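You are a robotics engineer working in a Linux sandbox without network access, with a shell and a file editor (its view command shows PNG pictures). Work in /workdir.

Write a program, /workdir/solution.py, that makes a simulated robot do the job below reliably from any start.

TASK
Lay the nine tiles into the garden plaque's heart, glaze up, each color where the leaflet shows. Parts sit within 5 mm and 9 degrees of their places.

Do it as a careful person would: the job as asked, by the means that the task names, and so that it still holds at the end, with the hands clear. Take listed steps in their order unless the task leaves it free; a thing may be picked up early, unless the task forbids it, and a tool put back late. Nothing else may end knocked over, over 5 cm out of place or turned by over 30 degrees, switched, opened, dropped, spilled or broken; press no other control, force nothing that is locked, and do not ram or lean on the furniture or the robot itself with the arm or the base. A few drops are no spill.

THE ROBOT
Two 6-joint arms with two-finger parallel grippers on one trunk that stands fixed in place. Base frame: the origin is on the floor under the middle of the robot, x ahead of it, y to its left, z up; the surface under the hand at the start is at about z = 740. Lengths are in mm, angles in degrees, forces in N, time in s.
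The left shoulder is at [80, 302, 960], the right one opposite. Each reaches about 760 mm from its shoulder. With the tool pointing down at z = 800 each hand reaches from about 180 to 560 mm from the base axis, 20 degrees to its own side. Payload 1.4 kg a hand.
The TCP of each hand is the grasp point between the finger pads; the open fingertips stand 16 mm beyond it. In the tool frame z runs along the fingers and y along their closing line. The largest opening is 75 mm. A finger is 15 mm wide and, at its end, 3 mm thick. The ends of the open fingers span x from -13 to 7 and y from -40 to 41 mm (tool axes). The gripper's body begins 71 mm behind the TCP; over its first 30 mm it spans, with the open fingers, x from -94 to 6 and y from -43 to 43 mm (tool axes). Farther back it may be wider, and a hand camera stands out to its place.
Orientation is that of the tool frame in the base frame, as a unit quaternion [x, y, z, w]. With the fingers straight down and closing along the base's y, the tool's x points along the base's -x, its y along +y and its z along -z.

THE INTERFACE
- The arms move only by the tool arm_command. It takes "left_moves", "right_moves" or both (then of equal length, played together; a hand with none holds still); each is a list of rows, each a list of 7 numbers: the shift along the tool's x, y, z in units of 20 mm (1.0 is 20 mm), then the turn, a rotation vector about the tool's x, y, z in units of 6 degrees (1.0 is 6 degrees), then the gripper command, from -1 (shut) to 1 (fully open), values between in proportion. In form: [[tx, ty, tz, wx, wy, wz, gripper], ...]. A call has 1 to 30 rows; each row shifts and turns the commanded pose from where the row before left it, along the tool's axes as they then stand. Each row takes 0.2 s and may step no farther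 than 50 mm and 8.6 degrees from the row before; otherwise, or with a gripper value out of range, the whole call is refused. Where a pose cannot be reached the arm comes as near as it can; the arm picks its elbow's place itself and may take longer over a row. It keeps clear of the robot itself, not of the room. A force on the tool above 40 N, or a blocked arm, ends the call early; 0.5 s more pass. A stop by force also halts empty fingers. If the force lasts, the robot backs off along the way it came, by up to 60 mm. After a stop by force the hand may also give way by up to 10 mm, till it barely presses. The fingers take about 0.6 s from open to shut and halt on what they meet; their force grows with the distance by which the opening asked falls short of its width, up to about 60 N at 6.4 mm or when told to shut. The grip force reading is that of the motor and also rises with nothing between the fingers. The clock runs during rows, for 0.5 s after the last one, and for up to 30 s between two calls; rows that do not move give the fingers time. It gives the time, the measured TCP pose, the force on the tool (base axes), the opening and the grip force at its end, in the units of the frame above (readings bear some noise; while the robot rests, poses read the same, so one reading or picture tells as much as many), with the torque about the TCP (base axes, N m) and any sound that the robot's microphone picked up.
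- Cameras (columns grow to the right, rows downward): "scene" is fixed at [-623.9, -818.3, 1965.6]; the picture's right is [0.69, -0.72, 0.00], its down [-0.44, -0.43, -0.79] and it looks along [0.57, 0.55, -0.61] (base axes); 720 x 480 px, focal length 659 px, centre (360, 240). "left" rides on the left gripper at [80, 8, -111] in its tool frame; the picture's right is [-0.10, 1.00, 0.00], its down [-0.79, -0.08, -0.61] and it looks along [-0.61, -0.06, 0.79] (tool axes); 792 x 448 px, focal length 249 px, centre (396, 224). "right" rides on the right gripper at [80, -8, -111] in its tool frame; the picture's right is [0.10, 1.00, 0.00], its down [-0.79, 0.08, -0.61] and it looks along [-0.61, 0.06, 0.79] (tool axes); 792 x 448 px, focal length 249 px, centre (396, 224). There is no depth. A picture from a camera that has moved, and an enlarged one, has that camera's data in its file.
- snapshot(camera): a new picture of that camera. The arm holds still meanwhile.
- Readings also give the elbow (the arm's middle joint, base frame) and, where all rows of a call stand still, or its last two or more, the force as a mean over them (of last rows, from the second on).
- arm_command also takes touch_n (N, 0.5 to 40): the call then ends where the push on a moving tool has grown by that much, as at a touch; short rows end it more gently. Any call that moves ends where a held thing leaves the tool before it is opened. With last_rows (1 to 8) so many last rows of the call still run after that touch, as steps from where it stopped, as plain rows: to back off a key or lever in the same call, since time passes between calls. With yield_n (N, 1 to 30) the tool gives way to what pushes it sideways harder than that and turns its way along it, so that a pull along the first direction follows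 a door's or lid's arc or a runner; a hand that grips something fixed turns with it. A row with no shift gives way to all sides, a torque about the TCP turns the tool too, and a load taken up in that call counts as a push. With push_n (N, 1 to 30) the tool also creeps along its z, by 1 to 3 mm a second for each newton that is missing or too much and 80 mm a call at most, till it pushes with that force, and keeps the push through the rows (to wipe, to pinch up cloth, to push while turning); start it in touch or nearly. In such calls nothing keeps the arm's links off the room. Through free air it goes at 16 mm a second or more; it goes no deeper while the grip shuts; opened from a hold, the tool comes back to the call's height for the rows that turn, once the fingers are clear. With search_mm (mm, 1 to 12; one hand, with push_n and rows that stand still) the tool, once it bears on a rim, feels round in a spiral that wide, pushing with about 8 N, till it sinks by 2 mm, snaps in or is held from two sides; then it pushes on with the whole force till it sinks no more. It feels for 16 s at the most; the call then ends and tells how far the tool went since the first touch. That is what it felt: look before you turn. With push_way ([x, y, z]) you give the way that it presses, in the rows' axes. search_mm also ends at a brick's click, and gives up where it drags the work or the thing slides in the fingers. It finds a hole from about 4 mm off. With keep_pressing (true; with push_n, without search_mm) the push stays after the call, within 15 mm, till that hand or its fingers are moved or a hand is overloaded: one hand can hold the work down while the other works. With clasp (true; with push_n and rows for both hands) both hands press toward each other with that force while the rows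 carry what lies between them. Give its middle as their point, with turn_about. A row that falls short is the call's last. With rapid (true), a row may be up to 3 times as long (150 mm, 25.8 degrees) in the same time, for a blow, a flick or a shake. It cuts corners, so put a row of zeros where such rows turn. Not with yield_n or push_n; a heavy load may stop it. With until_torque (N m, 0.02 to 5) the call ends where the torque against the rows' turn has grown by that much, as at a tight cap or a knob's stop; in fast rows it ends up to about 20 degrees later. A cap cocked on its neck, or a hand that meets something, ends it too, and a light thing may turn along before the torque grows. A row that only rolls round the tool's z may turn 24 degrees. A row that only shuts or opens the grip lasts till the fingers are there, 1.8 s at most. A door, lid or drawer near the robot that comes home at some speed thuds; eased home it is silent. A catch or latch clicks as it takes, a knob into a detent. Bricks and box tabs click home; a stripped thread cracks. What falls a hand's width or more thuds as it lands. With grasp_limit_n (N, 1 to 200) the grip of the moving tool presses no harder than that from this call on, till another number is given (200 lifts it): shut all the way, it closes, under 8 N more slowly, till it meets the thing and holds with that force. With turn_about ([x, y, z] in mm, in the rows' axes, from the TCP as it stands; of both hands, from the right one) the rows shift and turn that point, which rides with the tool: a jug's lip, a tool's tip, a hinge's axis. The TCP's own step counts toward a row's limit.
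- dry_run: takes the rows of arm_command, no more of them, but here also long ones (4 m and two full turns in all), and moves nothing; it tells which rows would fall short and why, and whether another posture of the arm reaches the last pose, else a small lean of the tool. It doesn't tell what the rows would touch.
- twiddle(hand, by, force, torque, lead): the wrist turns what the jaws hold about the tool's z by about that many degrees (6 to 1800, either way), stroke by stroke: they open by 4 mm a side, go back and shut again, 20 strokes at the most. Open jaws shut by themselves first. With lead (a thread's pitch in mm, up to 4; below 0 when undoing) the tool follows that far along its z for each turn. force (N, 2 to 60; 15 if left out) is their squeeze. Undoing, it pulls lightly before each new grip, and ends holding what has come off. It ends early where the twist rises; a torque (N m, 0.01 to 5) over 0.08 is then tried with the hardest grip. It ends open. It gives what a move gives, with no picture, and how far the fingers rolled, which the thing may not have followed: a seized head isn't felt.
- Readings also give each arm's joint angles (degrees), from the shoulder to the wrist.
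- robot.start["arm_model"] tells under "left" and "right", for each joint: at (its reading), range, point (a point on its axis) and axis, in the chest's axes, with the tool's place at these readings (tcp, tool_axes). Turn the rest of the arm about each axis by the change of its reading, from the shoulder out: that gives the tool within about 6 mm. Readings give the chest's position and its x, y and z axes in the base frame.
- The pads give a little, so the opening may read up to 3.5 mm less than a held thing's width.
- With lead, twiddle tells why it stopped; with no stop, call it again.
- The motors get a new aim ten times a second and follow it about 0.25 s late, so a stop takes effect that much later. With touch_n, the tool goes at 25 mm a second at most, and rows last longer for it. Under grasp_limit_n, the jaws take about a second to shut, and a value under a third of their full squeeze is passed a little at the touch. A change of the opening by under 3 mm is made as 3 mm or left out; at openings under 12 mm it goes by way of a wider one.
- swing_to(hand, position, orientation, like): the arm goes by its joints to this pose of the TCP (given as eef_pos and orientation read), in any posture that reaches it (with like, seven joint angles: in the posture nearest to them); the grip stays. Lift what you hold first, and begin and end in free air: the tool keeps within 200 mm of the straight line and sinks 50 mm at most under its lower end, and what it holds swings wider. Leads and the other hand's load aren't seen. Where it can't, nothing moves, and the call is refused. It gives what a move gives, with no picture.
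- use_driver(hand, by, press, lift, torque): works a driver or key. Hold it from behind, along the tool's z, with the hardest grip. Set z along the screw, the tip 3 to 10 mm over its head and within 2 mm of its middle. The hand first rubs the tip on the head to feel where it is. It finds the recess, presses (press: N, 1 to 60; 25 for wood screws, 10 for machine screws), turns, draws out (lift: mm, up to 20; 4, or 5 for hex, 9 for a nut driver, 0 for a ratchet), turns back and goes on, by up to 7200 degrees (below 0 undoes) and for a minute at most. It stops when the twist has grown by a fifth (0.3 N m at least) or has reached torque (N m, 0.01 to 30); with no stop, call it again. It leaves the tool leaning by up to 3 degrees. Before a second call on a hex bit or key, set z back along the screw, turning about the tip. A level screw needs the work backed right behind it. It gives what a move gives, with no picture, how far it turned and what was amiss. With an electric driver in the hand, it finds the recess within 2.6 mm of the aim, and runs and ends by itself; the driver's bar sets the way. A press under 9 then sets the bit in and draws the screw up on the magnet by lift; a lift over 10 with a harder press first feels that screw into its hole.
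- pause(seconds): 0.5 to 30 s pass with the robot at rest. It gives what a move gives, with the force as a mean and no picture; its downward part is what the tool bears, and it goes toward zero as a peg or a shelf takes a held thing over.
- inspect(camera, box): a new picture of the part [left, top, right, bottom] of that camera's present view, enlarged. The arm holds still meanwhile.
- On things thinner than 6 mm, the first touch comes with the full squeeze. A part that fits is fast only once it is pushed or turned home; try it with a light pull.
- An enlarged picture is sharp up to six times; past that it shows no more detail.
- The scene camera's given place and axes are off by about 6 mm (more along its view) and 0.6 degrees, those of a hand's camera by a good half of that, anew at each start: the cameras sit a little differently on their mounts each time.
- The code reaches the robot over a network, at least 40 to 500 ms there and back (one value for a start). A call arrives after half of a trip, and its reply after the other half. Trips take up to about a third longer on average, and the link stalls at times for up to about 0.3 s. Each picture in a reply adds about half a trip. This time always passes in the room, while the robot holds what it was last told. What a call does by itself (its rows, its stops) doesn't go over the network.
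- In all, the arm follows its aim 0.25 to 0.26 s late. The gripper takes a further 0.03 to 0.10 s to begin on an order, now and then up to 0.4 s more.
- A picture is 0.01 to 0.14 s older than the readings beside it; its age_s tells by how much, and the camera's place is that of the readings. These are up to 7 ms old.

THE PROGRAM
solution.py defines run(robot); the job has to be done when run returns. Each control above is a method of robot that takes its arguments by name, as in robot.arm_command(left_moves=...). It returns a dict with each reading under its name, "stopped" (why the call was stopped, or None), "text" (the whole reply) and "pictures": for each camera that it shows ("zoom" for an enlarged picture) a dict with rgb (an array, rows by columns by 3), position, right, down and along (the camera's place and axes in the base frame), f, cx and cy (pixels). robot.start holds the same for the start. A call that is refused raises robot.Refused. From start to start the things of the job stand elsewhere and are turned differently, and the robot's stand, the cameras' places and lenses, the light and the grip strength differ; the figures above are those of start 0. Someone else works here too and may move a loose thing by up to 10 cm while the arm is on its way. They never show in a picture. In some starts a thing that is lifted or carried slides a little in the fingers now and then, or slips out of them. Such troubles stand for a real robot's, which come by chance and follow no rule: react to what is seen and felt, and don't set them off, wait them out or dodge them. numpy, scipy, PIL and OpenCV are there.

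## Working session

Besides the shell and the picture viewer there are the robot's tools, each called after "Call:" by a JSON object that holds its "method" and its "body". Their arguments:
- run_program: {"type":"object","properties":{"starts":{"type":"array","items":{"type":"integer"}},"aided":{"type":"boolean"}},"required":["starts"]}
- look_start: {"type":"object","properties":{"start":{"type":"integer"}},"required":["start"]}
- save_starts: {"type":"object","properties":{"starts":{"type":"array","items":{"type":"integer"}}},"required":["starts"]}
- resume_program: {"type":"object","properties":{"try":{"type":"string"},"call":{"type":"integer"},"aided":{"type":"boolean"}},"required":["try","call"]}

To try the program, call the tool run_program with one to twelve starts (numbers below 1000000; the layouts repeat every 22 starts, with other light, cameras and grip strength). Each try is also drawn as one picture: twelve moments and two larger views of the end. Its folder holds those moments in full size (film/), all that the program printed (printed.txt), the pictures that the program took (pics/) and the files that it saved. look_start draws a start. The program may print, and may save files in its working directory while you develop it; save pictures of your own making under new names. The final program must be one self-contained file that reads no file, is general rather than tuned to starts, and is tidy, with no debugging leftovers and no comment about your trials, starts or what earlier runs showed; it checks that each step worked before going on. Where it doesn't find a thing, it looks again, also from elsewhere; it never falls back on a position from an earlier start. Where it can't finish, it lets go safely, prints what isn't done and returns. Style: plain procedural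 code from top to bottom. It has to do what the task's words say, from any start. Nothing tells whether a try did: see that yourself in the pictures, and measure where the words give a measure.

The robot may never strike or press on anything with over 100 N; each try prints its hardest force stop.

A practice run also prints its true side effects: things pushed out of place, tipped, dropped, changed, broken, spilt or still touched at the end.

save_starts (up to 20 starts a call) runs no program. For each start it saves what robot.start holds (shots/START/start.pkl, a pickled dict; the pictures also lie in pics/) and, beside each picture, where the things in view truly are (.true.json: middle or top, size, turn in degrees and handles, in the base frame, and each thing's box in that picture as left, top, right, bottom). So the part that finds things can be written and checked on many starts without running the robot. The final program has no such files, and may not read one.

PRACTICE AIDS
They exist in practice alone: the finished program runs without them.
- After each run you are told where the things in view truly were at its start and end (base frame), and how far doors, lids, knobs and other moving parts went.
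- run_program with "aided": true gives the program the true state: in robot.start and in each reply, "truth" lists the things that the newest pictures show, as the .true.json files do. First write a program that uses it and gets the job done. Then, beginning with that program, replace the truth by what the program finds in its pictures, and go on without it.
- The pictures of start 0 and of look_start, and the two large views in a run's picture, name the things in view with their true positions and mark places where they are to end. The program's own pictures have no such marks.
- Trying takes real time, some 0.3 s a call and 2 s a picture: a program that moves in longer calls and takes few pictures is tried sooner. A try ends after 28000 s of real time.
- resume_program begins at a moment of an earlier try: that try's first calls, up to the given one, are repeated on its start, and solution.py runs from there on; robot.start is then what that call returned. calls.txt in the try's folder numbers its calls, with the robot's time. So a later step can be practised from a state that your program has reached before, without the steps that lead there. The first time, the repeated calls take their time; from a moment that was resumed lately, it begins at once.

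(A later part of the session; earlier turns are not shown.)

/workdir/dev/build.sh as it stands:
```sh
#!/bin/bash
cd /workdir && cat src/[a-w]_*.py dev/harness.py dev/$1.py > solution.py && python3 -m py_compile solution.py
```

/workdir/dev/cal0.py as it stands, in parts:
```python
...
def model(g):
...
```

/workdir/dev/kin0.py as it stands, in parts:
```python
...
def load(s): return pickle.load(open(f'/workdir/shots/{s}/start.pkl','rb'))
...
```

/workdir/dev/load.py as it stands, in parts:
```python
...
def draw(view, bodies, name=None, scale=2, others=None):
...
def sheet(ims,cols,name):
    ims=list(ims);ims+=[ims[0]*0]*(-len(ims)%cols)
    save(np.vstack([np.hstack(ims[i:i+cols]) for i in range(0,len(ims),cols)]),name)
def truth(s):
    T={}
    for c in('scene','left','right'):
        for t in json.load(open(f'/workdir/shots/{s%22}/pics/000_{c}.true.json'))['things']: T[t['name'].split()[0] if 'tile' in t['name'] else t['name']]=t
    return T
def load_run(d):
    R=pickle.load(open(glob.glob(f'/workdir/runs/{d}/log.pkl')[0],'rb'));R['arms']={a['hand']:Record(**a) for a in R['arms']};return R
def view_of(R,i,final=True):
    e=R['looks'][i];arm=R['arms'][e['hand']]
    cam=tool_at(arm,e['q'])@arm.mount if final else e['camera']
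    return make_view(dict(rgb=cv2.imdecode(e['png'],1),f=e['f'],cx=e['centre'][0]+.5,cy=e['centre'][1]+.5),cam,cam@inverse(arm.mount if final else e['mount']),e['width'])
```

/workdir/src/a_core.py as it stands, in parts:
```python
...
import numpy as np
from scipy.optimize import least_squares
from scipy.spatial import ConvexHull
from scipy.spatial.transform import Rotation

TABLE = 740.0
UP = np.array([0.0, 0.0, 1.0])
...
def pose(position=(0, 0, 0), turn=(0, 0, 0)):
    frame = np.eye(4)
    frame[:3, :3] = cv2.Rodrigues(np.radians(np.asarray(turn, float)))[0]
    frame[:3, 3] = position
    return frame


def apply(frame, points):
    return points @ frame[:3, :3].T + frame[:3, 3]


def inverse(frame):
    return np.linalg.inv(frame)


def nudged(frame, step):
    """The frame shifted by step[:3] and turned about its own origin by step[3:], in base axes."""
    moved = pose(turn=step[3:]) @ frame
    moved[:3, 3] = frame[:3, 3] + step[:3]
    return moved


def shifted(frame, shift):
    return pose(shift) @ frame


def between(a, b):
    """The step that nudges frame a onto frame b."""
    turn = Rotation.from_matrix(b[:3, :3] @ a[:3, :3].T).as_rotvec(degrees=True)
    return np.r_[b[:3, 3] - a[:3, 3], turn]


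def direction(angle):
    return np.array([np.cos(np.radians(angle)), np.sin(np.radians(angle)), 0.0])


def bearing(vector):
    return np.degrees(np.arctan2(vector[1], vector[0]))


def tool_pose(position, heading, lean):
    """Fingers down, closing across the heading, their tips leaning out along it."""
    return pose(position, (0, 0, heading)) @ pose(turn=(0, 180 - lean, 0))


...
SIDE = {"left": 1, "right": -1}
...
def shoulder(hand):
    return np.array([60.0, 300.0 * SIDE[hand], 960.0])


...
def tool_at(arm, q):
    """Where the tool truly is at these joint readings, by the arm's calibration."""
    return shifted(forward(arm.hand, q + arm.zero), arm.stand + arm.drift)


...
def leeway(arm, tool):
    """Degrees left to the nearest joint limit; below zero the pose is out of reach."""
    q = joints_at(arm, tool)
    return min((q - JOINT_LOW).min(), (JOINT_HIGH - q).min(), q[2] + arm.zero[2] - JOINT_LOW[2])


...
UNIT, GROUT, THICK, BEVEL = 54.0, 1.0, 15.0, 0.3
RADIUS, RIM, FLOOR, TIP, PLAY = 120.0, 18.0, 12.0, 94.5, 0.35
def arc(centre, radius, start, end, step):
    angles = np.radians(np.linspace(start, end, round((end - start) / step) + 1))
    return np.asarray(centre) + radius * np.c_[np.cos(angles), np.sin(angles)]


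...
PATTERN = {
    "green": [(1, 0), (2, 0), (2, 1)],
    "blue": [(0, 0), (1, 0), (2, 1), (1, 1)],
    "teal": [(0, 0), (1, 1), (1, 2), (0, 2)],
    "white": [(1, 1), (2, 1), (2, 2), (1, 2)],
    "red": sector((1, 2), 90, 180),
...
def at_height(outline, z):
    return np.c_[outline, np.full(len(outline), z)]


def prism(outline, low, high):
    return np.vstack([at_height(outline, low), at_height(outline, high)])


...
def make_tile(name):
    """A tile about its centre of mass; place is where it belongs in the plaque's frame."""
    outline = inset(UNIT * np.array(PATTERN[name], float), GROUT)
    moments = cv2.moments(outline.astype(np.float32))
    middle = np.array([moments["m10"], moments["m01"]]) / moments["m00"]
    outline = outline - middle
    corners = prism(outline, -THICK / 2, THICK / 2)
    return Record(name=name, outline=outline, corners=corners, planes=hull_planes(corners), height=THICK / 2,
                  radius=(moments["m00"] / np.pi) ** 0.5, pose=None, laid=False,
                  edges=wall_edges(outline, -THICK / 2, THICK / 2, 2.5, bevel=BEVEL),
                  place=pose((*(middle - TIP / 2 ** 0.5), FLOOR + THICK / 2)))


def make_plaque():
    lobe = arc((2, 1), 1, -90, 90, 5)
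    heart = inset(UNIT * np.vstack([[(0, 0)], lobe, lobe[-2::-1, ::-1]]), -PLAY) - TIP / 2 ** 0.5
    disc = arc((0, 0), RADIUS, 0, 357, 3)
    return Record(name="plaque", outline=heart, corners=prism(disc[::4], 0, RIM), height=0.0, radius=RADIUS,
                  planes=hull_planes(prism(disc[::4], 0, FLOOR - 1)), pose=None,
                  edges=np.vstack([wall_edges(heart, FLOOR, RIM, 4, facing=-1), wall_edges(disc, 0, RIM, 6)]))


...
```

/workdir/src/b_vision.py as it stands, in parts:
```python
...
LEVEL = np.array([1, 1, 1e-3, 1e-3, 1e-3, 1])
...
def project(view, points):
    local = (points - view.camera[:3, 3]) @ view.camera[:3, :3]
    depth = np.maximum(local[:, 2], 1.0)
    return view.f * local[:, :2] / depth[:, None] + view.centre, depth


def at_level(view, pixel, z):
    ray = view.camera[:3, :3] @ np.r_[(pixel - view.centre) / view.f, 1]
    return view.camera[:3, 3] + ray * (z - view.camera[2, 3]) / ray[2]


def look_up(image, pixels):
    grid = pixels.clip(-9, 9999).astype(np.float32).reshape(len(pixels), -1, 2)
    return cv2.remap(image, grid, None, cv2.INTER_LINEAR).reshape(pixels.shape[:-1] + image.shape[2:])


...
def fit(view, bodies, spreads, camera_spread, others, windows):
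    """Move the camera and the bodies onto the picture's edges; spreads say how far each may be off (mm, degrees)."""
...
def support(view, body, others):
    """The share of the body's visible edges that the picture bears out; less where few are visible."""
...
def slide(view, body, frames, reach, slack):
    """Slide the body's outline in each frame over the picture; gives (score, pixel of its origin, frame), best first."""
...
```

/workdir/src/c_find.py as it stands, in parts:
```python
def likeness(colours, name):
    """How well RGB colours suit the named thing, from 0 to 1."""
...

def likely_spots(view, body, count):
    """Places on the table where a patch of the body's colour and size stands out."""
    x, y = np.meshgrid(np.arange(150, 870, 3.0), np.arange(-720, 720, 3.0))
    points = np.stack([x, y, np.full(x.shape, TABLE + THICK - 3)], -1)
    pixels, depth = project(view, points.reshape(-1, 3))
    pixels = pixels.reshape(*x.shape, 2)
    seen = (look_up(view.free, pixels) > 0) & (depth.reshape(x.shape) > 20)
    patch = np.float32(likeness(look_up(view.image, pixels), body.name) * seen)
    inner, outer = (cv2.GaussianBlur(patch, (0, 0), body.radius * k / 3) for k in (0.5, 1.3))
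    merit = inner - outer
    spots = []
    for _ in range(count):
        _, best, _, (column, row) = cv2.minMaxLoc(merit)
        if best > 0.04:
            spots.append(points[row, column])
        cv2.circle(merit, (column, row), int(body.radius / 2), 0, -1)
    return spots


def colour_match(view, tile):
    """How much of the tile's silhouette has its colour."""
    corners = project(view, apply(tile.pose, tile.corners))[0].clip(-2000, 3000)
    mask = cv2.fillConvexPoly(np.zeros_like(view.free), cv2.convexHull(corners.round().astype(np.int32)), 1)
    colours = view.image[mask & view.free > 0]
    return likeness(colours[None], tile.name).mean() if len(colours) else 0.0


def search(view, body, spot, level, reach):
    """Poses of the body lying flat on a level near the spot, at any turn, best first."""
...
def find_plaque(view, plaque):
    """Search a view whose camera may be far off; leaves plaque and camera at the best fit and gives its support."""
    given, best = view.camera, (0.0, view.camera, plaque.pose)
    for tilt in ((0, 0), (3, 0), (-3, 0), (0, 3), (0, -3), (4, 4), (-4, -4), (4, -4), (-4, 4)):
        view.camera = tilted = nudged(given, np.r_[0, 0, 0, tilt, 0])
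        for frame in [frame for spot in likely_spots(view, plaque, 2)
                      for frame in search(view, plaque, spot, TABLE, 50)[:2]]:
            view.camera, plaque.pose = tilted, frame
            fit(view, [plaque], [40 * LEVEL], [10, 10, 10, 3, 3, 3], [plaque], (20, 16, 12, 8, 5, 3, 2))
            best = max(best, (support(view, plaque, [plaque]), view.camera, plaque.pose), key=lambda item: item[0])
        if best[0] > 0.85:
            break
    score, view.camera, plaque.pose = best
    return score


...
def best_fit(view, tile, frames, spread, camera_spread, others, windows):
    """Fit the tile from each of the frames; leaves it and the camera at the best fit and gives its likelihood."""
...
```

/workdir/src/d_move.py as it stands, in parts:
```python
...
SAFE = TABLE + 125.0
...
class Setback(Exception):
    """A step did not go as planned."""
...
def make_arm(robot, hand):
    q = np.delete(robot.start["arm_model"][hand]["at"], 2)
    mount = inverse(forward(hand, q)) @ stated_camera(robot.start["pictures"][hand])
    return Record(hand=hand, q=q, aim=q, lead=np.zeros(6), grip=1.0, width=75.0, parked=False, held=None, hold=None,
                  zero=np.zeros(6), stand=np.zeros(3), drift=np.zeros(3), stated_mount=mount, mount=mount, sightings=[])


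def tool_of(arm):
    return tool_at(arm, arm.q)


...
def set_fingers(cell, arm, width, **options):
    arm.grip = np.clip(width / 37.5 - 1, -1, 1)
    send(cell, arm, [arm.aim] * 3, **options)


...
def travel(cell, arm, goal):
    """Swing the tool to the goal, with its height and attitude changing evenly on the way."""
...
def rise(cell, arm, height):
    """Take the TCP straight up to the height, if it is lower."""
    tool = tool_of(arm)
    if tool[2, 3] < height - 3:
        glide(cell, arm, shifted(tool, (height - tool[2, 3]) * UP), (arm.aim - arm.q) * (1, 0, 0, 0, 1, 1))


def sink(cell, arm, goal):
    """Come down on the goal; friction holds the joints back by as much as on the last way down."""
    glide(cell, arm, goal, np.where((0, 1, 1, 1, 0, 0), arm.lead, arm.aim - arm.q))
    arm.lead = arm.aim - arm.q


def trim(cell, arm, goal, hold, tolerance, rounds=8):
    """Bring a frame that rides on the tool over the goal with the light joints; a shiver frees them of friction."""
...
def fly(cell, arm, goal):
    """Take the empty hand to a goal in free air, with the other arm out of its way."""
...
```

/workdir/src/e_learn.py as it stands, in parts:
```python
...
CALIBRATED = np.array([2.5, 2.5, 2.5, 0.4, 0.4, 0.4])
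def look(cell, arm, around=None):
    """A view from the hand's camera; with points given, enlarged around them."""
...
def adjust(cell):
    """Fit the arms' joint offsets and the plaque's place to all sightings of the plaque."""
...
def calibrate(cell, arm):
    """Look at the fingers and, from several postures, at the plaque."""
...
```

View /workdir/tmp/a.png

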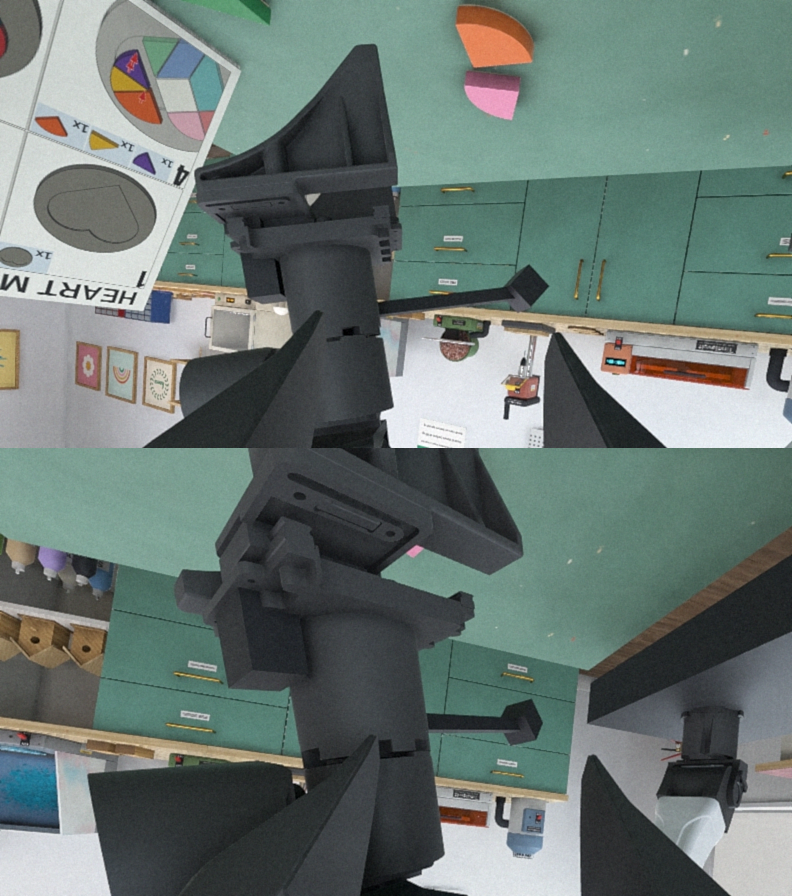

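```bash
cd /workdir && cat > src/g_plan.py <<'EOF'


# ---------------------------------------------------------------- planning

PAD, CORNER = np.array([2.0, 0.0, 13.0]), np.array([6.5, 0.0, 15.6])
DEPTH, DEEP, SPARE = 7.0, 10.0, 20.0
LEANS = (0, 8, 15, 21, 27, 32, 37, 42, 47, 52)
MAP_CORNER, MAP_SIZE = np.array([100, -800]), (1600, 850)


def hand_points(width):
    """Points all over the underside of the fingers, the gripper's body and the camera, in the tool frame."""
    points = [(x, s * (width / 2 + y), z) for z, back, thick in ((15.6, -4, 2.7), (11, -9, 3.5), (6, -14, 4.5),
                                                                 (-12, -31, 8), (-35, -52, 18), (-62, -92, 32))
              for x in np.linspace(back, 6.5, 5) for y in (0, thick) for s in (1, -1)]
    points += [(x, y, -72) for x in (-85, -40, 8) for y in (-54, 0, 54)]
    points += [(84 + x, y, -116 + z) for x, z in ((13, 0), (9, 9), (0, 13), (-30, -10)) for y in (-19, 0, 19)]
    return np.array(points, float)


def paint(heights, points, height):
    outline = cv2.convexHull(np.int32((points[:, :2] - MAP_CORNER).round()[:, ::-1]))
    cv2.fillConvexPoly(heights, outline, float(height))


def relief(cell, without, margin):
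    """Heights of all that stands on the table, millimetre by millimetre, with a margin round each thing."""
    heights = np.full(MAP_SIZE[::-1], TABLE, np.float32)
    paint(heights, apply(cell.plaque.pose, cell.plaque.corners), TABLE + RIM)
    heart = apply(cell.plaque.pose, at_height(cell.plaque.outline, 0))[:, :2] - MAP_CORNER
    cv2.fillPoly(heights, [np.int32(heart.round()[:, ::-1])], TABLE + FLOOR)
    for tile in cell.tiles:
        if tile is not without and tile.pose is not None:
            corners = apply(tile.pose, tile.corners)
            paint(heights, corners, corners[:, 2].max())
    disc = cv2.getStructuringElement(cv2.MORPH_ELLIPSE, (2 * margin + 1,) * 2)
    return np.maximum(cv2.dilate(heights, disc), cell.clutter)


def clearance(heights, points):
    cells = np.int32(points[:, :2] - MAP_CORNER + 0.5).clip(0, np.subtract(heights.shape, 1))
    return (points[:, 2] - heights[cells[:, 0], cells[:, 1]]).min()


def grips_of(tile):
    """Ways to pinch the tile near its middle, by two flat sides if it can be."""
    grips = []
    for heading in np.arange(0, 360, 7.5):
        along, across = direction(heading), direction(heading + 90)
        s, t = tile.outline @ along[:2], tile.outline @ across[:2]
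        sides = s[t < t.min() + 0.2], s[t > t.max() - 0.2]
        low, high = max(side.min() for side in sides), min(side.max() for side in sides)
        at = np.clip(0, low + 12, high - 12) if high - low > 24 else (low + high) / 2
        flats = sum(side.min() < at - 5 and side.max() > at + 5 for side in sides)
        if low < high + 1.5 and abs(at) < 13 and np.ptp(t) < 56:
            grips.append(Record(heading=heading, point=at * along + (t.min() + t.max()) / 2 * across,
                                width=np.ptp(t), cost=2 - flats + abs(at) / 8))
    return grips


def grip_pose(grip, lean, depth):
    """The tool in the tile's frame, with the fingers' lowest corner so deep below the glaze."""
    tool = tool_pose((0, 0, 0), grip.heading, lean)
    return shifted(tool, np.r_[(grip.point - apply(tool, PAD))[:2], THICK / 2 - depth - apply(tool, CORNER)[2]])


def strain(arm, tool):
    """How awkward the pose is for the arm; infinite where it is out of reach."""
    spare = leeway(arm, tool)
    return np.inf if spare < 2 else max(0, 16 - spare) / 5


def holds_on(cell, tile, frame, depth, heights):
    """All ways that an arm can hold the tile when it lies in this frame, with their costs."""
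    found = {}
    for grip in grips_of(tile):
        points = hand_points(grip.width + SPARE)
        for lean in LEANS:
            tool = frame @ grip_pose(grip, lean, depth)
            if heights is None or clearance(heights, apply(tool, points)) > 2:
                for arm in cell.arms:
                    cost = grip.cost + (lean / 30) ** 2 + strain(arm, tool)
                    if cost < np.inf:
                        found[arm.hand, grip.heading, lean] = Record(arm=arm, grip=grip, lean=lean, cost=cost)
    return found


def cheapest(ways, count):
    """The best of the ways, no two with the same arm and grip."""
    best = {}
    for way in sorted(ways, key=lambda way: way.cost):
        best.setdefault((way.arm.hand, way.grip.heading), way)
    return list(best.values())[:count]


def free_spots(cell, heights):
    """Spots on the table, handy for both arms, with room to put a tile down and take it again."""
    room = cv2.distanceTransform(np.uint8(heights <= TABLE), cv2.DIST_L2, 3)
    spots = [np.array([x, y]) for x in range(300, 480, 25) for y in range(-300, 301, 25)]
    spots = sorted((spot for spot in spots if room[tuple(spot - MAP_CORNER)] > 75),
                   key=lambda spot: np.hypot(spot[0] - 380, 0.6 * spot[1]))
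    chosen = []
    for spot in spots:
        if all(np.hypot(*(spot - other)) > 90 for other in chosen):
            chosen.append(spot)
    return chosen[:5]


def plan(cell, tile):
    """The next move for the tile: a way to take it, and a stop on the table if that way cannot lay it."""
    heights = relief(cell, tile, 4)
    seat = cell.plaque.pose @ tile.place
    takes = holds_on(cell, tile, tile.pose, DEPTH, heights)
    lays = holds_on(cell, tile, shifted(seat, 14 * UP), DEPTH, heights)
    if not takes or not lays:
        return None, None
    options = [(lays[key].cost + takes[key].cost / 2, takes[key], None) for key in takes if key in lays]
    for spot in free_spots(cell, heights):
        for turn in range(0, 360, 15):
            stop = pose((*spot, TABLE + THICK / 2), (0, 0, turn))
            ends = []
            for ways in cheapest(takes.values(), 5), cheapest(lays.values(), 3):
                tools = [stop @ grip_pose(way.grip, way.lean, DEPTH) for way in ways]
                ends.append(min(((way.cost + strain(way.arm, tool) + 20 * (
                    clearance(heights, apply(tool, hand_points(way.grip.width + SPARE))) < 2), way)
                    for way, tool in zip(ways, tools)), key=lambda end: end[0]))
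            options.append((2.5 + ends[0][0] / 2 + min(ends[1][0], 30), ends[0][1], stop))
    cost, way, stop = min(options, key=lambda option: option[0], default=(np.inf, None, None))
    return (way, stop) if cost < np.inf else (None, None)
EOF
cat > dev/t14.py <<'EOF'
exec(open('load.py').read())
def true_cell(s):
    T=truth(s)
    arms=[Record(hand=h,zero=np.zeros(6),stand=np.zeros(3),drift=np.zeros(3)) for h in SIDE]
    cell=Record(arms=arms,plaque=make_plaque(),tiles=[make_tile(n) for n in PATTERN],clutter=np.full(MAP_SIZE[::-1],TABLE,np.float32))
    cell.clutter[:70]=1000
    cell.plaque.pose=pose((*T['garden plaque']['centre'][:2],740),(0,0,-45))
    for t in cell.tiles:
        if t.name in T: t.pose=pose((*T[t.name]['centre'][:2],747.5),(0,0,T[t.name]['yaw']))
    for n,t in T.items():
        if 'jar' in n: paint(cell.clutter,at_height(arc(t['centre'][:2],34,0,350,10),0),808)
    return cell
if __name__=='__main__':
    for n in PATTERN: print(n,[(g.heading,round(g.width),round(g.cost,1)) for g in grips_of(make_tile(n)) if g.heading<180])
    for s in range(22):
        cell=true_cell(s);out=[];t0=time.time()
        for t in cell.tiles:
            if t.pose is None: out.append(t.name+':?');continue
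            o=t.name[:2]+':'
            for k in range(3):
                way,stop=plan(cell,t)
                if way is None: o+='NONE%d'%min(np.hypot(*(t.pose[:3,3]-shoulder(h))[:2]) for h in SIDE);break
                o+='%s%d/%.1f'%(way.arm.hand[0].upper(),way.lean,way.grip.cost)
                if stop is None: break
                o+='>';t.pose=stop
            t.pose=cell.plaque.pose@t.place;out.append(o)
        print(s,' '.join(out),'%.0fs'%(time.time()-t0))
EOF
cd dev && python3 t14.py
```

```text
green [(np.float64(45.0), 36, np.float64(1.0))]
blue [(np.float64(0.0), 52, np.float64(2.0)), (np.float64(45.0), 36, np.float64(0.0))]
teal [(np.float64(90.0), 52, np.float64(0.0))]
white [(np.float64(0.0), 52, np.float64(0.0)), (np.float64(90.0), 52, np.float64(0.0))]
red [(np.float64(22.5), 52, np.float64(3.5)), (np.float64(30.0), 52, np.float64(3.0)), (np.float64(37.5), 52, np.float64(2.5)), (np.float64(45.0), 52, np.float64(2.0)), (np.float64(52.5), 52, np.float64(2.5)), (np.float64(60.0), 52, np.float64(3.0)), (np.float64(67.5), 52, np.float64(3.5))]
pink [(np.float64(112.5), 52, np.float64(3.5)), (np.float64(120.0), 52, np.float64(3.0)), (np.float64(127.5), 52, np.float64(2.5)), (np.float64(135.0), 52, np.float64(2.0)), (np.float64(142.5), 52, np.float64(2.5)), (np.float64(150.0), 52, np.float64(3.0)), (np.float64(157.5), 52, np.float64(3.5))]
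purple [(np.float64(0.0), 51, np.float64(3.6)), (np.float64(7.5), 50, np.float64(3.1)), (np.float64(15.0), 50, np.float64(2.6)), (np.float64(22.5), 50, np.float64(2.0)), (np.float64(30.0), 50, np.float64(2.6)), (np.float64(37.5), 50, np.float64(3.1)), (np.float64(45.0), 51, np.float64(3.6)), (np.float64(90.0), 36, np.float64(1.7)), (np.float64(135.0), 36, np.float64(1.7))]
yellow [(np.float64(0.0), 36, np.float64(1.7)), (np.float64(45.0), 51, np.float64(3.6)), (np.float64(52.5), 50, np.float64(3.1)), (np.float64(60.0), 50, np.float64(2.6)), (np.float64(67.5), 50, np.float64(2.0)), (np.float64(75.0), 50, np.float64(2.6)), (np.float64(82.5), 50, np.float64(3.1)), (np.float64(90.0), 51, np.float64(3.6)), (np.float64(135.0), 36, np.float64(1.7))]
orange [(np.float64(112.5), 52, np.float64(3.5)), (np.float64(120.0), 52, np.float64(3.0)), (np.float64(127.5), 52, np.float64(2.5)), (np.float64(135.0), 52, np.float64(2.0)), (np.float64(142.5), 52, np.float64(2.5)), (np.float64(150.0), 52, np.float64(3.0)), (np.float64(157.5), 52, np.float64(3.5))]
0 gr:NONE633 bl:L27/0.0 te:L0/0.0 wh:R37/0.0 re:R0/2.0>L8/2.0 pi:L0/2.0 pu:R8/1.7>L21/2.0 ye:L27/1.7 or:L0/2.0>L32/2.5 7s
1 gr:L27/1.0 bl:R15/0.0 te:L15/0.0 wh:R27/0.0 re:R37/2.0 pi:L0/2.0>L37/2.5 pu:R15/1.7 ye:L27/1.7>R21/2.0 or:L15/2.0>R37/2.5 10s
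2 gr:NONE631 bl:R0/0.0>R0/0.0 te:L15/0.0>R8/0.0 wh:R21/0.0 re:R21/2.0 pi:L0/2.0>R32/2.5 pu:R8/2.0 ye:L15/1.7>R0/1.7 or:L0/2.0>R0/2.0 12sTraceback (most recent call last):
  File "/workdir/dev/t14.py", line 16, in <module>
    cell=true_cell(s);out=[];t0=time.time()
  File "/workdir/dev/t14.py", line 7, in true_cell
    cell.plaque.pose=pose((*T['garden plaque']['centre'][:2],740),(0,0,-45))
                            ~^^^^^^^^^^^^^^^^^
KeyError: 'garden plaque'
```

```bash
cd /workdir && python3 - <<'EOF'
p='src/c_find.py'; s=open(p).read()
old=s[s.index('def likely_spots'):s.index('def colour_match')]
new='''def likely_spots(view, body, count, level=TABLE):
    """Places on a level where a patch of the body's colour and size stands out, each with its merit."""
    x, y = np.meshgrid(np.arange(150, 870, 4.0), np.arange(-720, 720, 4.0))
    points = np.stack([x, y, np.full(x.shape, level + THICK - 3)], -1)
    pixels, depth = project(view, points.reshape(-1, 3))
    pixels = pixels.reshape(*x.shape, 2)
    seen = (look_up(view.free, pixels) > 0) & (depth.reshape(x.shape) > 20)
    patch = np.float32(likeness(look_up(view.image, pixels), body.name) * seen)
    inner, outer = (cv2.GaussianBlur(patch, (0, 0), body.radius * k / 4) for k in (0.5, 1.3))
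    merit = inner - outer
    spots = []
    for _ in range(count):
        _, best, _, (column, row) = cv2.minMaxLoc(merit)
        if best > 0.04:
            spots.append((best, points[row, column]))
        cv2.circle(merit, (column, row), int(body.radius * 0.4), 0, -1)
    return spots


'''
s=s.replace(old,new).replace("for frame in [frame for spot in likely_spots(view, plaque, 2)","for frame in [frame for _, spot in likely_spots(view, plaque, 2)")
open(p,'w').write(s)
EOF
cat > src/f_survey.py <<'EOF'


# ---------------------------------------------------------------- finding the tiles

SURE = 0.8
SURVEY = ((450, 200, 930, 35, 8), (420, 420, 930, -15, 10), (300, 350, 950, 0, 0), (330, 60, 950, -40, 0))


def bodies_of(cell):
    return [cell.plaque, *cell.tiles]


def survey(cell, arm):
    """Take pictures of the arm's half of the table."""
    s = SIDE[arm.hand]
    for x, y, z, heading, lean in SURVEY:
        fly(cell, arm, tool_pose((x, s * y, z), s * heading, lean))
        view = look(cell, arm)
        cell.survey.append((arm, arm.q, view))


def apparent_size(view, tile, spot):
    ray = spot - view.camera[:3, 3]
    distance = np.linalg.norm(ray)
    return 1.8 * tile.radius * view.f / distance * np.sqrt(abs(ray[2]) / distance)


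def spot_tile(cell, tile, views):
    """Set the tile's pose from whichever of the views shows it best; gives how sure that is."""
    spots = [(merit * min(1, apparent_size(view, tile, spot) / 35) ** 2, spot, view)
             for view in views for merit, spot in likely_spots(view, tile, 2)]
    best = (0.0, None)
    for _, spot, view in sorted(spots, key=lambda item: -item[0])[:10]:
        camera = view.camera
        score = best_fit(view, tile, search(view, tile, spot, TABLE, 22)[:3], 20 * LEVEL, CALIBRATED, [], (5, 3, 2))
        score *= min(1, apparent_size(view, tile, spot) / 25) ** 0.5
        if score > best[0]:
            best = (score, tile.pose)
        view.camera = camera
        if score > 0.92:
            break
    score, tile.pose = best
    return score


def spot_tiles(cell):
    for arm, q, view in cell.survey:
        view.camera = tool_at(arm, q) @ arm.mount
    return [spot_tile(cell, tile, [view for _, _, view in cell.survey]) for tile in cell.tiles]
EOF
cat > dev/t15.py <<'EOF'
exec(open('load.py').read())
def true_pose(R,s,tile):
    T=truth(s);t=T[tile.name];pl={3:(565,-50),10:(515,-100),17:(515,-50),21:(515,0)}[s]
    G=R['poses']['plaque']@inverse(pose((*pl,740),(0,0,-45)))
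    return G@pose((*t['centre'][:2],747.5),(0,0,t['yaw']))
for s in(3,10,17,21):
    R=load_run(f'008_start{s}')
    for a in R['arms'].values(): a.drift=np.zeros(3)
    views=[view_of(R,i) for i,e in enumerate(R['looks']) if e['f']<260];t0=time.time();o=[]
    for n in PATTERN:
        t=make_tile(n);sc=spot_tile(None,t,views);d=between(true_pose(R,s,t),t.pose)
        o.append('%s %.2f %d %d'%(n,sc,np.hypot(*d[:2]),d[5]))
    print(s,len(views),'%.1fs'%(time.time()-t0),' | '.join(o))
EOF
cd dev && python3 t15.py
```

```text
3 18 12.3s green 0.74 12 0 | blue 0.98 7 0 | teal 1.00 9 0 | white 0.86 8 179 | red 0.95 7 0 | pink 1.00 10 0 | purple 0.92 6 0 | yellow 0.70 5 0 | orange 0.98 1 0
10 18 10.7s green 0.76 8 0 | blue 0.93 3 0 | teal 0.96 10 0 | white 0.99 5 -179 | red 0.92 5 0 | pink 1.00 8 0 | purple 0.88 4 0 | yellow 0.94 6 0 | orange 0.99 7 0
17 18 13.5s green 0.70 10 0 | blue 0.96 4 179 | teal 0.90 14 -1 | white 0.99 6 0 | red 0.94 1 0 | pink 0.85 5 0 | purple 0.90 4 0 | yellow 0.99 7 0 | orange 1.00 3 0
21 18 11.4s green 0.78 14 1 | blue 0.94 6 0 | teal 0.96 9 0 | white 0.91 7 -89 | red 1.00 7 0 | pink 0.96 5 0 | purple 0.67 15 0 | yellow 0.78 0 -1 | orange 1.00 6 0
```

```bash
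cd /workdir && python3 - <<'EOF'
p='src/a_core.py'; s=open(p).read()
s=s.replace('''    corners = prism(outline, -THICK / 2, THICK / 2)
    return Record(name=name,''','''    corners = prism(outline, -THICK / 2, THICK / 2)
    turns = [turn for turn in (0, 90, 180, 270)
             if cdist(apply(pose(turn=(0, 0, turn)), corners), corners).min(1).max() < 0.5]
    return Record(name=name, turns=turns,''').replace("from scipy.spatial.transform","from scipy.spatial.distance import cdist\nfrom scipy.spatial.transform")
s=s.replace('''def make_plaque():''','''def turned_like(tile, frame, model):
    """Of the frames in which the tile looks the same, the one that is turned most like the model."""
    frames = [frame @ pose(turn=(0, 0, turn)) for turn in tile.turns]
    return max(frames, key=lambda same: same[:3, 0] @ model[:3, 0])


def make_plaque():''')
open(p,'w').write(s)
p='src/g_plan.py'; s=open(p).read()
s=s.replace('''    options = [(lays[key].cost + takes[key].cost / 2, takes[key], None) for key in takes if key in lays]
''','''    options = [(lays[same].cost + way.cost / 2, way, None) for (hand, heading, lean), way in takes.items()
               for same in [(hand, (heading + turn) % 360, lean) for turn in tile.turns] if same in lays]
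''')
open(p,'w').write(s)
EOF
cat > src/h_work.py <<'EOF'


# ---------------------------------------------------------------- taking a tile

SQUEEZE = 25.0
CARRY = TABLE + 50.0
FREE = np.array([1, 1, 1, 2, 2, 2])
FIXED = np.full(6, 1e-3)


def surroundings(tile, frame, margin):
    return apply(frame, prism(arc((0, 0), np.hypot(*tile.outline.T).max() + margin, 0, 315, 45), -THICK / 2, THICK / 2))


def follow_camera(arm, view):
    """Take the fitted camera's word for where the hand is."""
    arm.drift = arm.drift + (view.camera @ inverse(arm.mount) - tool_of(arm))[:3, 3]


def shifts_of(view, body, turns, reach):
    """The body's pose, turned and slid level to where the picture suggests, best first."""
    origin = body.pose[:3, 3]
    scale = view.f / project(view, origin[None])[1][0]
    frames = [nudged(body.pose, np.r_[0, 0, 0, 0, 0, turn]) for turn in turns]
    found = slide(view, body, frames, int(min(reach * scale, 110)) + 2, max(1.5, 0.8 * scale))
    return [shifted(frame, at_level(view, pixel, origin[2]) - origin) for _, pixel, frame in found]


def watch(cell, arm, tile, reach):
    """Look closely at a tile on the table that should lie within reach mm of its pose."""
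    known = tile.pose
    view = look(cell, arm, surroundings(tile, known, reach))
    frames = [known] + shifts_of(view, tile, range(-8, 9, 4), reach)[:2]
    score = best_fit(view, tile, frames, 10 * LEVEL, CALIBRATED, bodies_of(cell), (8, 5, 3, 2))
    log('watch', tile.name, round(score, 2), between(known, tile.pose), 'cam', between(tool_of(arm) @ arm.mount, view.camera))
    if score < 0.7:
        tile.pose = known
        return False
    follow_camera(arm, view)
    return True


def come_down(cell, arm, goal, hold, above):
    """Bring a frame that rides on the tool down on the goal, lining it up so far above."""
    sink(cell, arm, shifted(goal, above * UP) @ inverse(hold))
    log('  hover', between(tool_of(arm) @ hold, shifted(goal, above * UP)), arm.lead)
    trim(cell, arm, goal, hold, 1.5)
    log('  trimmed', between(tool_of(arm) @ hold, shifted(goal, above * UP)), arm.aim - arm.q)
    sink(cell, arm, goal @ inverse(hold))
    log('  down', between(tool_of(arm) @ hold, goal), arm.lead)


def take(cell, tile, way, depth):
    """Pinch the tile by the top of its sides and lift it."""
    arm, grip, planned = way.arm, grip_pose(way.grip, way.lean, depth), tile.pose
    pad = pose(CORNER)
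    above = tile.pose @ grip
    arm.grip = 1.0
    fly(cell, arm, shifted(above, (SAFE - above[2, 3]) * UP))
    if not watch(cell, arm, tile, 25):
        tile.pose = None
        raise Setback(f"the {tile.name} tile is not where it was seen")
    if np.abs(between(planned, tile.pose)).max() > 15:
        raise Setback(f"the {tile.name} tile has moved")
    arm.grip = (way.grip.width + SPARE) / 37.5 - 1
    for _ in range(4):
        come_down(cell, arm, tile.pose @ grip @ pad, pad, 25)
        if way.lean < 45 and not watch(cell, arm, tile, 6):
            raise Setback(f"the {tile.name} tile is not between the fingers")
        trim(cell, arm, tile.pose @ grip @ pad, pad, 1.5)
        miss = between(tool_of(arm) @ pad, tile.pose @ grip @ pad)
        log('  before closing', miss)
        if np.hypot(*miss[:2]) < 2.5 and abs(miss[2]) < 2.2:
            break
        rise(cell, arm, tool_of(arm)[2, 3] + 50)
    else:
        raise Setback(f"the fingers did not come to rest around the {tile.name} tile")
    set_fingers(cell, arm, 0, grasp_limit_n=SQUEEZE)
    log('  closed', arm.width, way.grip.width, DEV.reply[arm.hand + '_grasp_force'], between(tool_of(arm) @ pad, tile.pose @ grip @ pad))
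    if not -5 < arm.width - way.grip.width < 3:
        raise Setback(f"the fingers did not close on the {tile.name} tile")
    middle = tile.pose[:3, 3] - apply(tile.pose, way.grip.point)
    across = tool_of(arm)[:3, 1]
    arm.held, arm.hold = tile, inverse(tool_of(arm)) @ tile.pose
    arm.hold[1, 3] = middle @ across
    rise(cell, arm, tool_of(arm)[2, 3] + CARRY - TABLE)


def see_held(cell, arm, view):
    """Find how the tile sits in the fingers."""
    tile, tool = arm.held, view.camera @ inverse(arm.mount)
    known = tile.pose = tool @ arm.hold
    pad = apply(tool, PAD)
    frames = [pose(pad, angle * tool[:3, 1]) @ pose(-pad) @ known for angle in (0, -6, 6)]
    frames += shifts_of(view, tile, (-6, -3, 0, 3, 6), 6)[:2]
    score = best_fit(view, tile, frames, 3 * FREE, FIXED, [], (8, 5, 3, 2))
    log('held', tile.name, round(score, 2), between(known, tile.pose), 'lvl', tile.pose[2, :2] * 57.3, 'depth', THICK / 2 - apply(inverse(tile.pose) @ tool, CORNER)[2])
    if score < 0.65:
        raise Setback(f"the {tile.name} tile is not seen in the fingers")
    arm.hold = inverse(tool) @ tile.pose


def let_go(cell, arm):
    """Open the fingers a little and draw them straight up."""
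    set_fingers(cell, arm, arm.width + 14)
    arm.held = None
    rise(cell, arm, SAFE)


def set_down(cell, arm, stop):
    """Put the held tile down on the table."""
    tile = arm.held
    travel(cell, arm, shifted(stop, (CARRY - TABLE) * UP) @ inverse(arm.hold))
    see_held(cell, arm, look(cell, arm, surroundings(tile, tool_of(arm) @ arm.hold, 8)))
    sink(cell, arm, shifted(stop, 20 * UP) @ inverse(arm.hold))
    sink(cell, arm, shifted(stop, -3 * UP) @ inverse(arm.hold))
    tile.pose = tool_of(arm) @ arm.hold
    log('  set down', between(tile.pose, stop))
    tile.pose = pose((*tile.pose[:2, 3], TABLE + THICK / 2), (0, 0, bearing(tile.pose[:3, 0])))
    let_go(cell, arm)


# ---------------------------------------------------------------- laying a tile

RELEASE = RIM + 4.0 - FLOOR


def gaps(points, outline):
    """Distances of the points from a polygon, below zero inside it."""
    outline = np.float32(outline[:, :2])
    return -np.array([cv2.pointPolygonTest(outline, (float(x), float(y)), True) for x, y in points[:, :2]])


def seats(cell, tile):
    """Two poses in the plaque's frame: clear of the laid tiles to come down, and clear of the rim to let go."""
    back = inverse(cell.plaque.pose)
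    laid = [apply(back @ other.pose, at_height(other.outline, 0)) for other in cell.tiles if other.laid and other is not tile]
    edge = apply(tile.place, np.vstack([tile.edges[tile.edges[:, 2] > 6][::2, :3], at_height(tile.outline, 0)]))

    def room(shift):
        points = edge + np.r_[shift, 0]
        return -gaps(points, cell.plaque.outline), np.min([np.full(len(edge), 9.0)] + [gaps(points, o) for o in laid], 0)

    def coming_down(shift):
        return np.r_[(4.0 - room(shift)[1]).clip(0), 0.3 * shift]

    def letting_go(shift):
        wall, tiles = room(shift)
        return np.r_[(2.5 - wall.min()).clip(0), 0.3 * (2.5 - wall).clip(0), 0.15 * (1.2 - tiles).clip(0), 0.15 * shift]

    return [shifted(tile.place, np.r_[minimize(lambda shift: (cost(shift) ** 2).sum(), np.zeros(2), method="Nelder-Mead",
                                               options=dict(initial_simplex=[(0, 0), (1, 0), (0, 1)], xatol=0.1)).x, 0])
            for cost in (coming_down, letting_go)]


def see_plaque(cell, arm, view, windows):
    """Find where the hand is from the plaque's edges and those of the tiles laid in it."""
    bodies = [cell.plaque] + [tile for tile in cell.tiles if tile.laid]
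    spreads = [FIXED] + [0.3 * LEVEL * (1, 1, 1, 1, 1, 2)] * (len(bodies) - 1)
    given = view.camera
    if arm.held:
        arm.held.pose = view.camera @ inverse(arm.mount) @ arm.hold
    fit(view, bodies, spreads, CALIBRATED, bodies_of(cell), windows)
    score = np.mean([support(view, body, bodies_of(cell)) for body in bodies])
    log('plaque', round(score, 2), [round(support(view, body, bodies_of(cell)), 2) for body in bodies], between(given, view.camera))
    follow_camera(arm, view)
    return score


def lay(cell, arm):
    """Lower the held tile beside its neighbours, line it up over its place and let go."""
    tile = arm.held
    place = cell.plaque.pose @ tile.place
    arm.hold = max((arm.hold @ pose(turn=(0, 0, turn)) for turn in tile.turns),
                   key=lambda hold: -strain(arm, shifted(place, RELEASE * UP) @ inverse(hold)))
    arm.drift = np.zeros(3)
    travel(cell, arm, shifted(place, (CARRY + 10 - TABLE - FLOOR) * UP) @ inverse(arm.hold))
    view = look(cell, arm)
    see_held(cell, arm, view)
    see_plaque(cell, arm, view, (10, 7, 5, 3, 2))
    entry, seat = (shifted(cell.plaque.pose @ frame, RELEASE * UP) for frame in seats(cell, tile))
    log('  entry', between(tile.place, inverse(cell.plaque.pose) @ entry)[:2], 'seat', between(tile.place, inverse(cell.plaque.pose) @ seat)[:2])
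    for _ in range(4):
        come_down(cell, arm, entry, arm.hold, 17)
        for _ in range(6):
            view = look(cell, arm, surroundings(tile, tool_of(arm) @ arm.hold, 25))
            see_held(cell, arm, view)
            see_plaque(cell, arm, view, (6, 4, 3, 2))
            miss = between(view.camera @ inverse(arm.mount) @ arm.hold, seat)
            log('  miss', miss, arm.aim - arm.q)
            if miss[2] < -3:
                break
            if np.hypot(*miss[:2]) < 0.9 and abs(miss[5]) < 1.2:
                tile.pose = shifted(seat, -RELEASE * UP)
                let_go(cell, arm)
                return
            trim(cell, arm, seat, arm.hold, 0.7)
        rise(cell, arm, tool_of(arm)[2, 3] + 45)
    raise Setback(f"the {tile.name} tile did not come to rest over its place")


def examine(cell, arm, tile):
    """Look at a tile that was let go over its place; gives its offset from there."""
    place = cell.plaque.pose @ tile.place
    view = look(cell, arm, surroundings(tile, place, 60))
    see_plaque(cell, arm, view, (10, 7, 5, 3, 2))
    frames = [tile.pose] + [nudged(tile.pose, np.r_[0, 0, 3, 7 * direction(angle)]) for angle in range(0, 360, 60)]
    score = best_fit(view, tile, frames, 3 * FREE, FIXED, bodies_of(cell), (7, 5, 3, 2))
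    off = between(place, tile.pose)
    log('EXAMINE', tile.name, round(score, 2), off)
    return off
EOF
sed -i 's/from scipy.optimize import least_squares/from scipy.optimize import least_squares, minimize/' src/a_core.py
cat > dev/harness.py <<'EOF'


# ==== dev harness
import pickle, time, traceback, copy
np.set_printoptions(precision=2, suppress=True, linewidth=200)
DEV = Record(looks=[], file=open('log.txt', 'w'), t=0.0, truth=None, reply=None, calls=0, moves=[], marks={})
def log(*a):
    print('%6.1f' % DEV.t, *a, file=DEV.file, flush=True)
class Spy:
    def __init__(self, robot):
        self.r, self.start, self.Refused = robot, robot.start, robot.Refused
    def __getattr__(self, name):
        def call(**kw):
            reply = getattr(self.r, name)(**kw)
            DEV.calls += 1
            DEV.t = reply.get('time_s', DEV.t)
            if reply.get('truth') is not None: DEV.truth = reply['truth']
            if name == 'arm_command':
                DEV.reply = reply
                extra = [l for l in reply['text'].split('\n') if not l.startswith(('left_', 'right_', 'chest', 'time_s')) and 'joints allow' not in l]
                if reply['stopped'] or extra: log('TEXT', reply['stopped'], extra)
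            return reply
        return call
_look, _send = look, send
def send(cell, arm, aims, **kw):
    q, aim = arm.q, arm.aim
    _send(cell, arm, aims, **kw)
    DEV.moves.append(dict(t=DEV.t, call=DEV.calls, hand=arm.hand, q0=q, aim0=aim, q=arm.q, aim=arm.aim, n=len(aims), width=arm.width, force=DEV.reply[arm.hand + '_ft_force'], by=traceback.extract_stack()[-2].name + '/' + traceback.extract_stack()[-3].name))
def look(cell, arm, around=None):
    view = _look(cell, arm, around)
    DEV.looks.append(dict(t=DEV.t, call=DEV.calls, hand=arm.hand, q=arm.q.copy(), width=arm.width, f=view.f, centre=view.centre, camera=view.camera,
        mount=arm.mount, png=cv2.imencode('.jpg', view.image.astype(np.uint8)[..., ::-1], [cv2.IMWRITE_JPEG_QUALITY, 98, cv2.IMWRITE_JPEG_SAMPLING_FACTOR, cv2.IMWRITE_JPEG_SAMPLING_FACTOR_444])[1], jpg=True, truth=DEV.truth, view=view,
        poses={b.name: b.pose for b in [cell.plaque, *cell.tiles]}, laid=[t.name for t in cell.tiles if t.laid], held=arm.held and arm.held.name, hold=arm.hold))
    if len(DEV.looks) > 1 and 'view' in DEV.looks[-2]:
        DEV.looks[-2].update(fitted=DEV.looks[-2].pop('view').camera)
    log('look', len(DEV.looks) - 1, arm.hand, 'f=%d' % view.f, 'call', DEV.calls)
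    return view
def dump(cell):
    if DEV.looks and 'view' in DEV.looks[-1]: DEV.looks[-1].update(fitted=DEV.looks[-1].pop('view').camera)
    pickle.dump(dict(looks=DEV.looks, moves=DEV.moves, marks=DEV.marks, arms=[vars(a) for a in cell.arms], poses={b.name: b.pose for b in [cell.plaque, *cell.tiles]}), open('log.pkl', 'wb'))
def mark(cell, name):
    DEV.marks[DEV.calls] = copy.deepcopy(dict(arms=cell.arms, plaque=cell.plaque, tiles=cell.tiles, lenses={h: {k: v for k, v in p.items()} for h, p in cell.robot.start['pictures'].items()} if not DEV.marks else None))
    log('MARK', name, 'call', DEV.calls, 'cpu %.0f' % time.process_time())
def new_cell(robot):
    robot = Spy(robot)
    clutter = np.full(MAP_SIZE[::-1], TABLE, np.float32); clutter[:70] = 1000
    return Record(robot=robot, arms=[make_arm(robot, h) for h in SIDE], plaque=make_plaque(), tiles=[make_tile(n) for n in PATTERN], survey=[], clutter=clutter)
def resumed(robot, run, call):
    marks = pickle.load(open('/workdir/runs/%s/log.pkl' % run, 'rb'))['marks']
    robot = Spy(robot); robot.start = dict(pictures=marks[min(marks)]['lenses']); DEV.calls = call
    clutter = np.full(MAP_SIZE[::-1], TABLE, np.float32); clutter[:70] = 1000
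    m = marks[call]
    return Record(robot=robot, arms=m['arms'], plaque=m['plaque'], tiles=m['tiles'], survey=[], clutter=clutter)
EOF
cat > dev/x8.py <<'EOF'
def run(robot):
    cell = new_cell(robot)
    try:
        for arm in cell.arms:
            calibrate(cell, arm); survey(cell, arm)
            log('cal', arm.hand, len(arm.sightings), 'worst', adjust(cell), arm.zero, arm.stand, cell.plaque.pose[:3, 3], bearing(cell.plaque.pose[:3, 0]))
        log('spotted', np.array(spot_tiles(cell)))
        for tile in cell.tiles[:6]:
            for attempt in range(3):
                mark(cell, tile.name)
                if tile.pose is None: break
                way, stop = plan(cell, tile)
                if way is None: log('NO WAY', tile.name); break
                log('PLAN', tile.name, way.arm.hand, way.grip.heading, way.lean, 'stop' if stop is not None else 'direct')
                try:
                    take(cell, tile, way, DEPTH)
                    if stop is not None: set_down(cell, way.arm, stop); continue
                    lay(cell, way.arm); examine(cell, way.arm, tile); tile.laid = True
                    break
                except Setback as e:
                    log('SETBACK', e); let_go(cell, way.arm)
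            dump(cell)
    except Exception:
        log(traceback.format_exc()); print('EXC')
    dump(cell)
EOF
python3 - <<'EOF'
p='/workdir/dev/load.py'; s=open(p).read()
s=s.replace("rgb=cv2.imdecode(e['png'],1),","rgb=cv2.imdecode(e['png'],1)[...,::-1] if e.get('jpg') else cv2.imdecode(e['png'],1),")
s+='''
def log(*a): print(*a)
def scene_at(R,i,after=True):
    """view, plaque, tiles as fitted after look i"""
    v=view_of(R,i,False);e=R['looks'][i]
    if after: v.camera=e['fitted']
    P=(R['looks'][i+1]['poses'] if i+1<len(R['looks']) else R['poses']) if after else e['poses']
    B=[make_plaque()]+[make_tile(n) for n in PATTERN]
    for b in B: b.pose=P[b.name]; b.laid=b.name in e['laid']
    if e['held'] and after:
        n=R['looks'][min(i+1,len(R['looks'])-1)]
        for b in B:
            if b.name==e['held']: b.pose=v.camera@inverse(e['mount'])@(n['hold'] if n['hand']==e['hand'] else e['hold'])
    return v,B
def show(run,ids,cols=2,marks=True):
    R=load_run(run);ims=[]
    for i in ids:
        v,B=scene_at(R,i);im=draw(v,B if marks else [],scale=1)
        im=np.ascontiguousarray(cv2.resize(im,(792,448))[::-1,::-1]);cv2.putText(im,str(i),(5,25),0,.8,(255,255,0),2);ims.append(im)
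    sheet(ims,cols,'a')
'''
open(p,'w').write(s)
EOF
dev/build.sh x8
```

```text
(no output)
```

Call:
{"method": "run_program", "body": {"starts": [10,1]}}

```text
start 10: the program ran to its end; ended at 805 s after 402 calls; force stops 0; side effects: none; picture: runs/015_start10/film.png
truly, at the start (base frame, mm): teal mosaic tile middle [390.0, 77.0, 747.0], turned -95.0 degrees; orange mosaic tile middle [421.0, 197.0, 747.0], turned 173.0 degrees; green mosaic tile middle [622.0, 102.0, 747.0], turned -87.0 degrees; yellow mosaic tile middle [352.0, -148.0, 747.0], turned -140.0 degrees; pink mosaic tile middle [457.0, 276.0, 747.0], turned -25.0 degrees; blue mosaic tile middle [503.0, -373.0, 747.0], turned -12.0 degrees; red mosaic tile middle [392.0, -505.0, 747.0], turned 157.0 degrees; purple mosaic tile middle [560.0, -288.0, 747.0], turned -163.0 degrees; white mosaic tile middle [516.0, -525.0, 747.0], turned -34.0 degrees; garden plaque middle [515.0, -100.0, 749.0], turned -90.0 degrees; purple candle jar middle [515.0, -630.0, 771.0], turned -90.0 degrees
truly, at the end (base frame, mm): teal mosaic tile middle [477.0, -81.0, 760.0], turned -44.0 degrees; orange mosaic tile middle [421.0, 197.0, 747.0], turned 173.0 degrees; green mosaic tile middle [499.0, -143.0, 760.0], turned -45.0 degrees; yellow mosaic tile middle [352.0, -148.0, 747.0], turned -140.0 degrees; pink mosaic tile middle [574.0, -77.0, 768.0], turned -48.0 degrees; blue mosaic tile middle [476.0, -119.0, 760.0], turned -46.0 degrees; red mosaic tile middle [533.0, -23.0, 760.0], turned -41.0 degrees; purple mosaic tile middle [560.0, -288.0, 747.0], turned -163.0 degrees; white mosaic tile middle [533.0, -103.0, 760.0], turned 45.0 degrees; garden plaque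 middle [515.0, -100.0, 749.0], turned -90.0 degrees; leaflet middle [788.0, -37.0, 873.0], turned -91.0 degrees

start 1: the program ran to its end; ended at 529 s after 245 calls; force stops 0; side effects: none; picture: runs/015_start1/film.png
truly, at the start (base frame, mm): teal mosaic tile middle [458.0, 222.0, 747.0], turned -165.0 degrees; orange mosaic tile middle [585.0, 304.0, 747.0], turned -124.0 degrees; green mosaic tile middle [552.0, 171.0, 747.0], turned -132.0 degrees; yellow mosaic tile middle [634.0, 167.0, 747.0], turned -161.0 degrees; pink mosaic tile middle [369.0, 264.0, 747.0], turned 166.0 degrees; blue mosaic tile middle [287.0, -51.0, 747.0], turned 82.0 degrees; red mosaic tile middle [603.0, -331.0, 747.0], turned -76.0 degrees; purple mosaic tile middle [388.0, -213.0, 747.0], turned -3.0 degrees; white mosaic tile middle [495.0, -229.0, 747.0], turned -11.0 degrees; garden plaque middle [515.0, 0.0, 749.0], turned -90.0 degrees
truly, at the end (base frame, mm): teal mosaic tile middle [477.0, 21.0, 760.0], turned -45.0 degrees; orange mosaic tile middle [585.0, 304.0, 747.0], turned -124.0 degrees; green mosaic tile middle [495.0, -38.0, 760.0], turned -44.0 degrees; yellow mosaic tile middle [634.0, 167.0, 747.0], turned -161.0 degrees; pink mosaic tile middle [572.0, 38.0, 760.0], turned -46.0 degrees; blue mosaic tile middle [476.0, -19.0, 760.0], turned -45.0 degrees; red mosaic tile middle [603.0, -331.0, 747.0], turned -76.0 degrees; purple mosaic tile middle [388.0, -213.0, 747.0], turned -3.0 degrees; white mosaic tile middle [535.0, -3.0, 760.0], turned -44.0 degrees; garden plaque middle [515.0, 0.0, 749.0], turned -90.0 degrees; leaflet middle [805.0, -14.0, 873.0], turned -89.0 degrees; green candle jar middle [465.0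, -615.0, 771.0], turned -90.0 degrees; purple candle jar middle [515.0, -530.0, 771.0], turned -90.0 degrees; blue candle jar middle [560.0, -615.0, 771.0], turned -90.0 degrees; wick bar middle [575.0, -700.0, 748.0], turned 2.0 degrees; wick bar middle [580.0, -748.0, 748.0], turned -1.0 degrees
```

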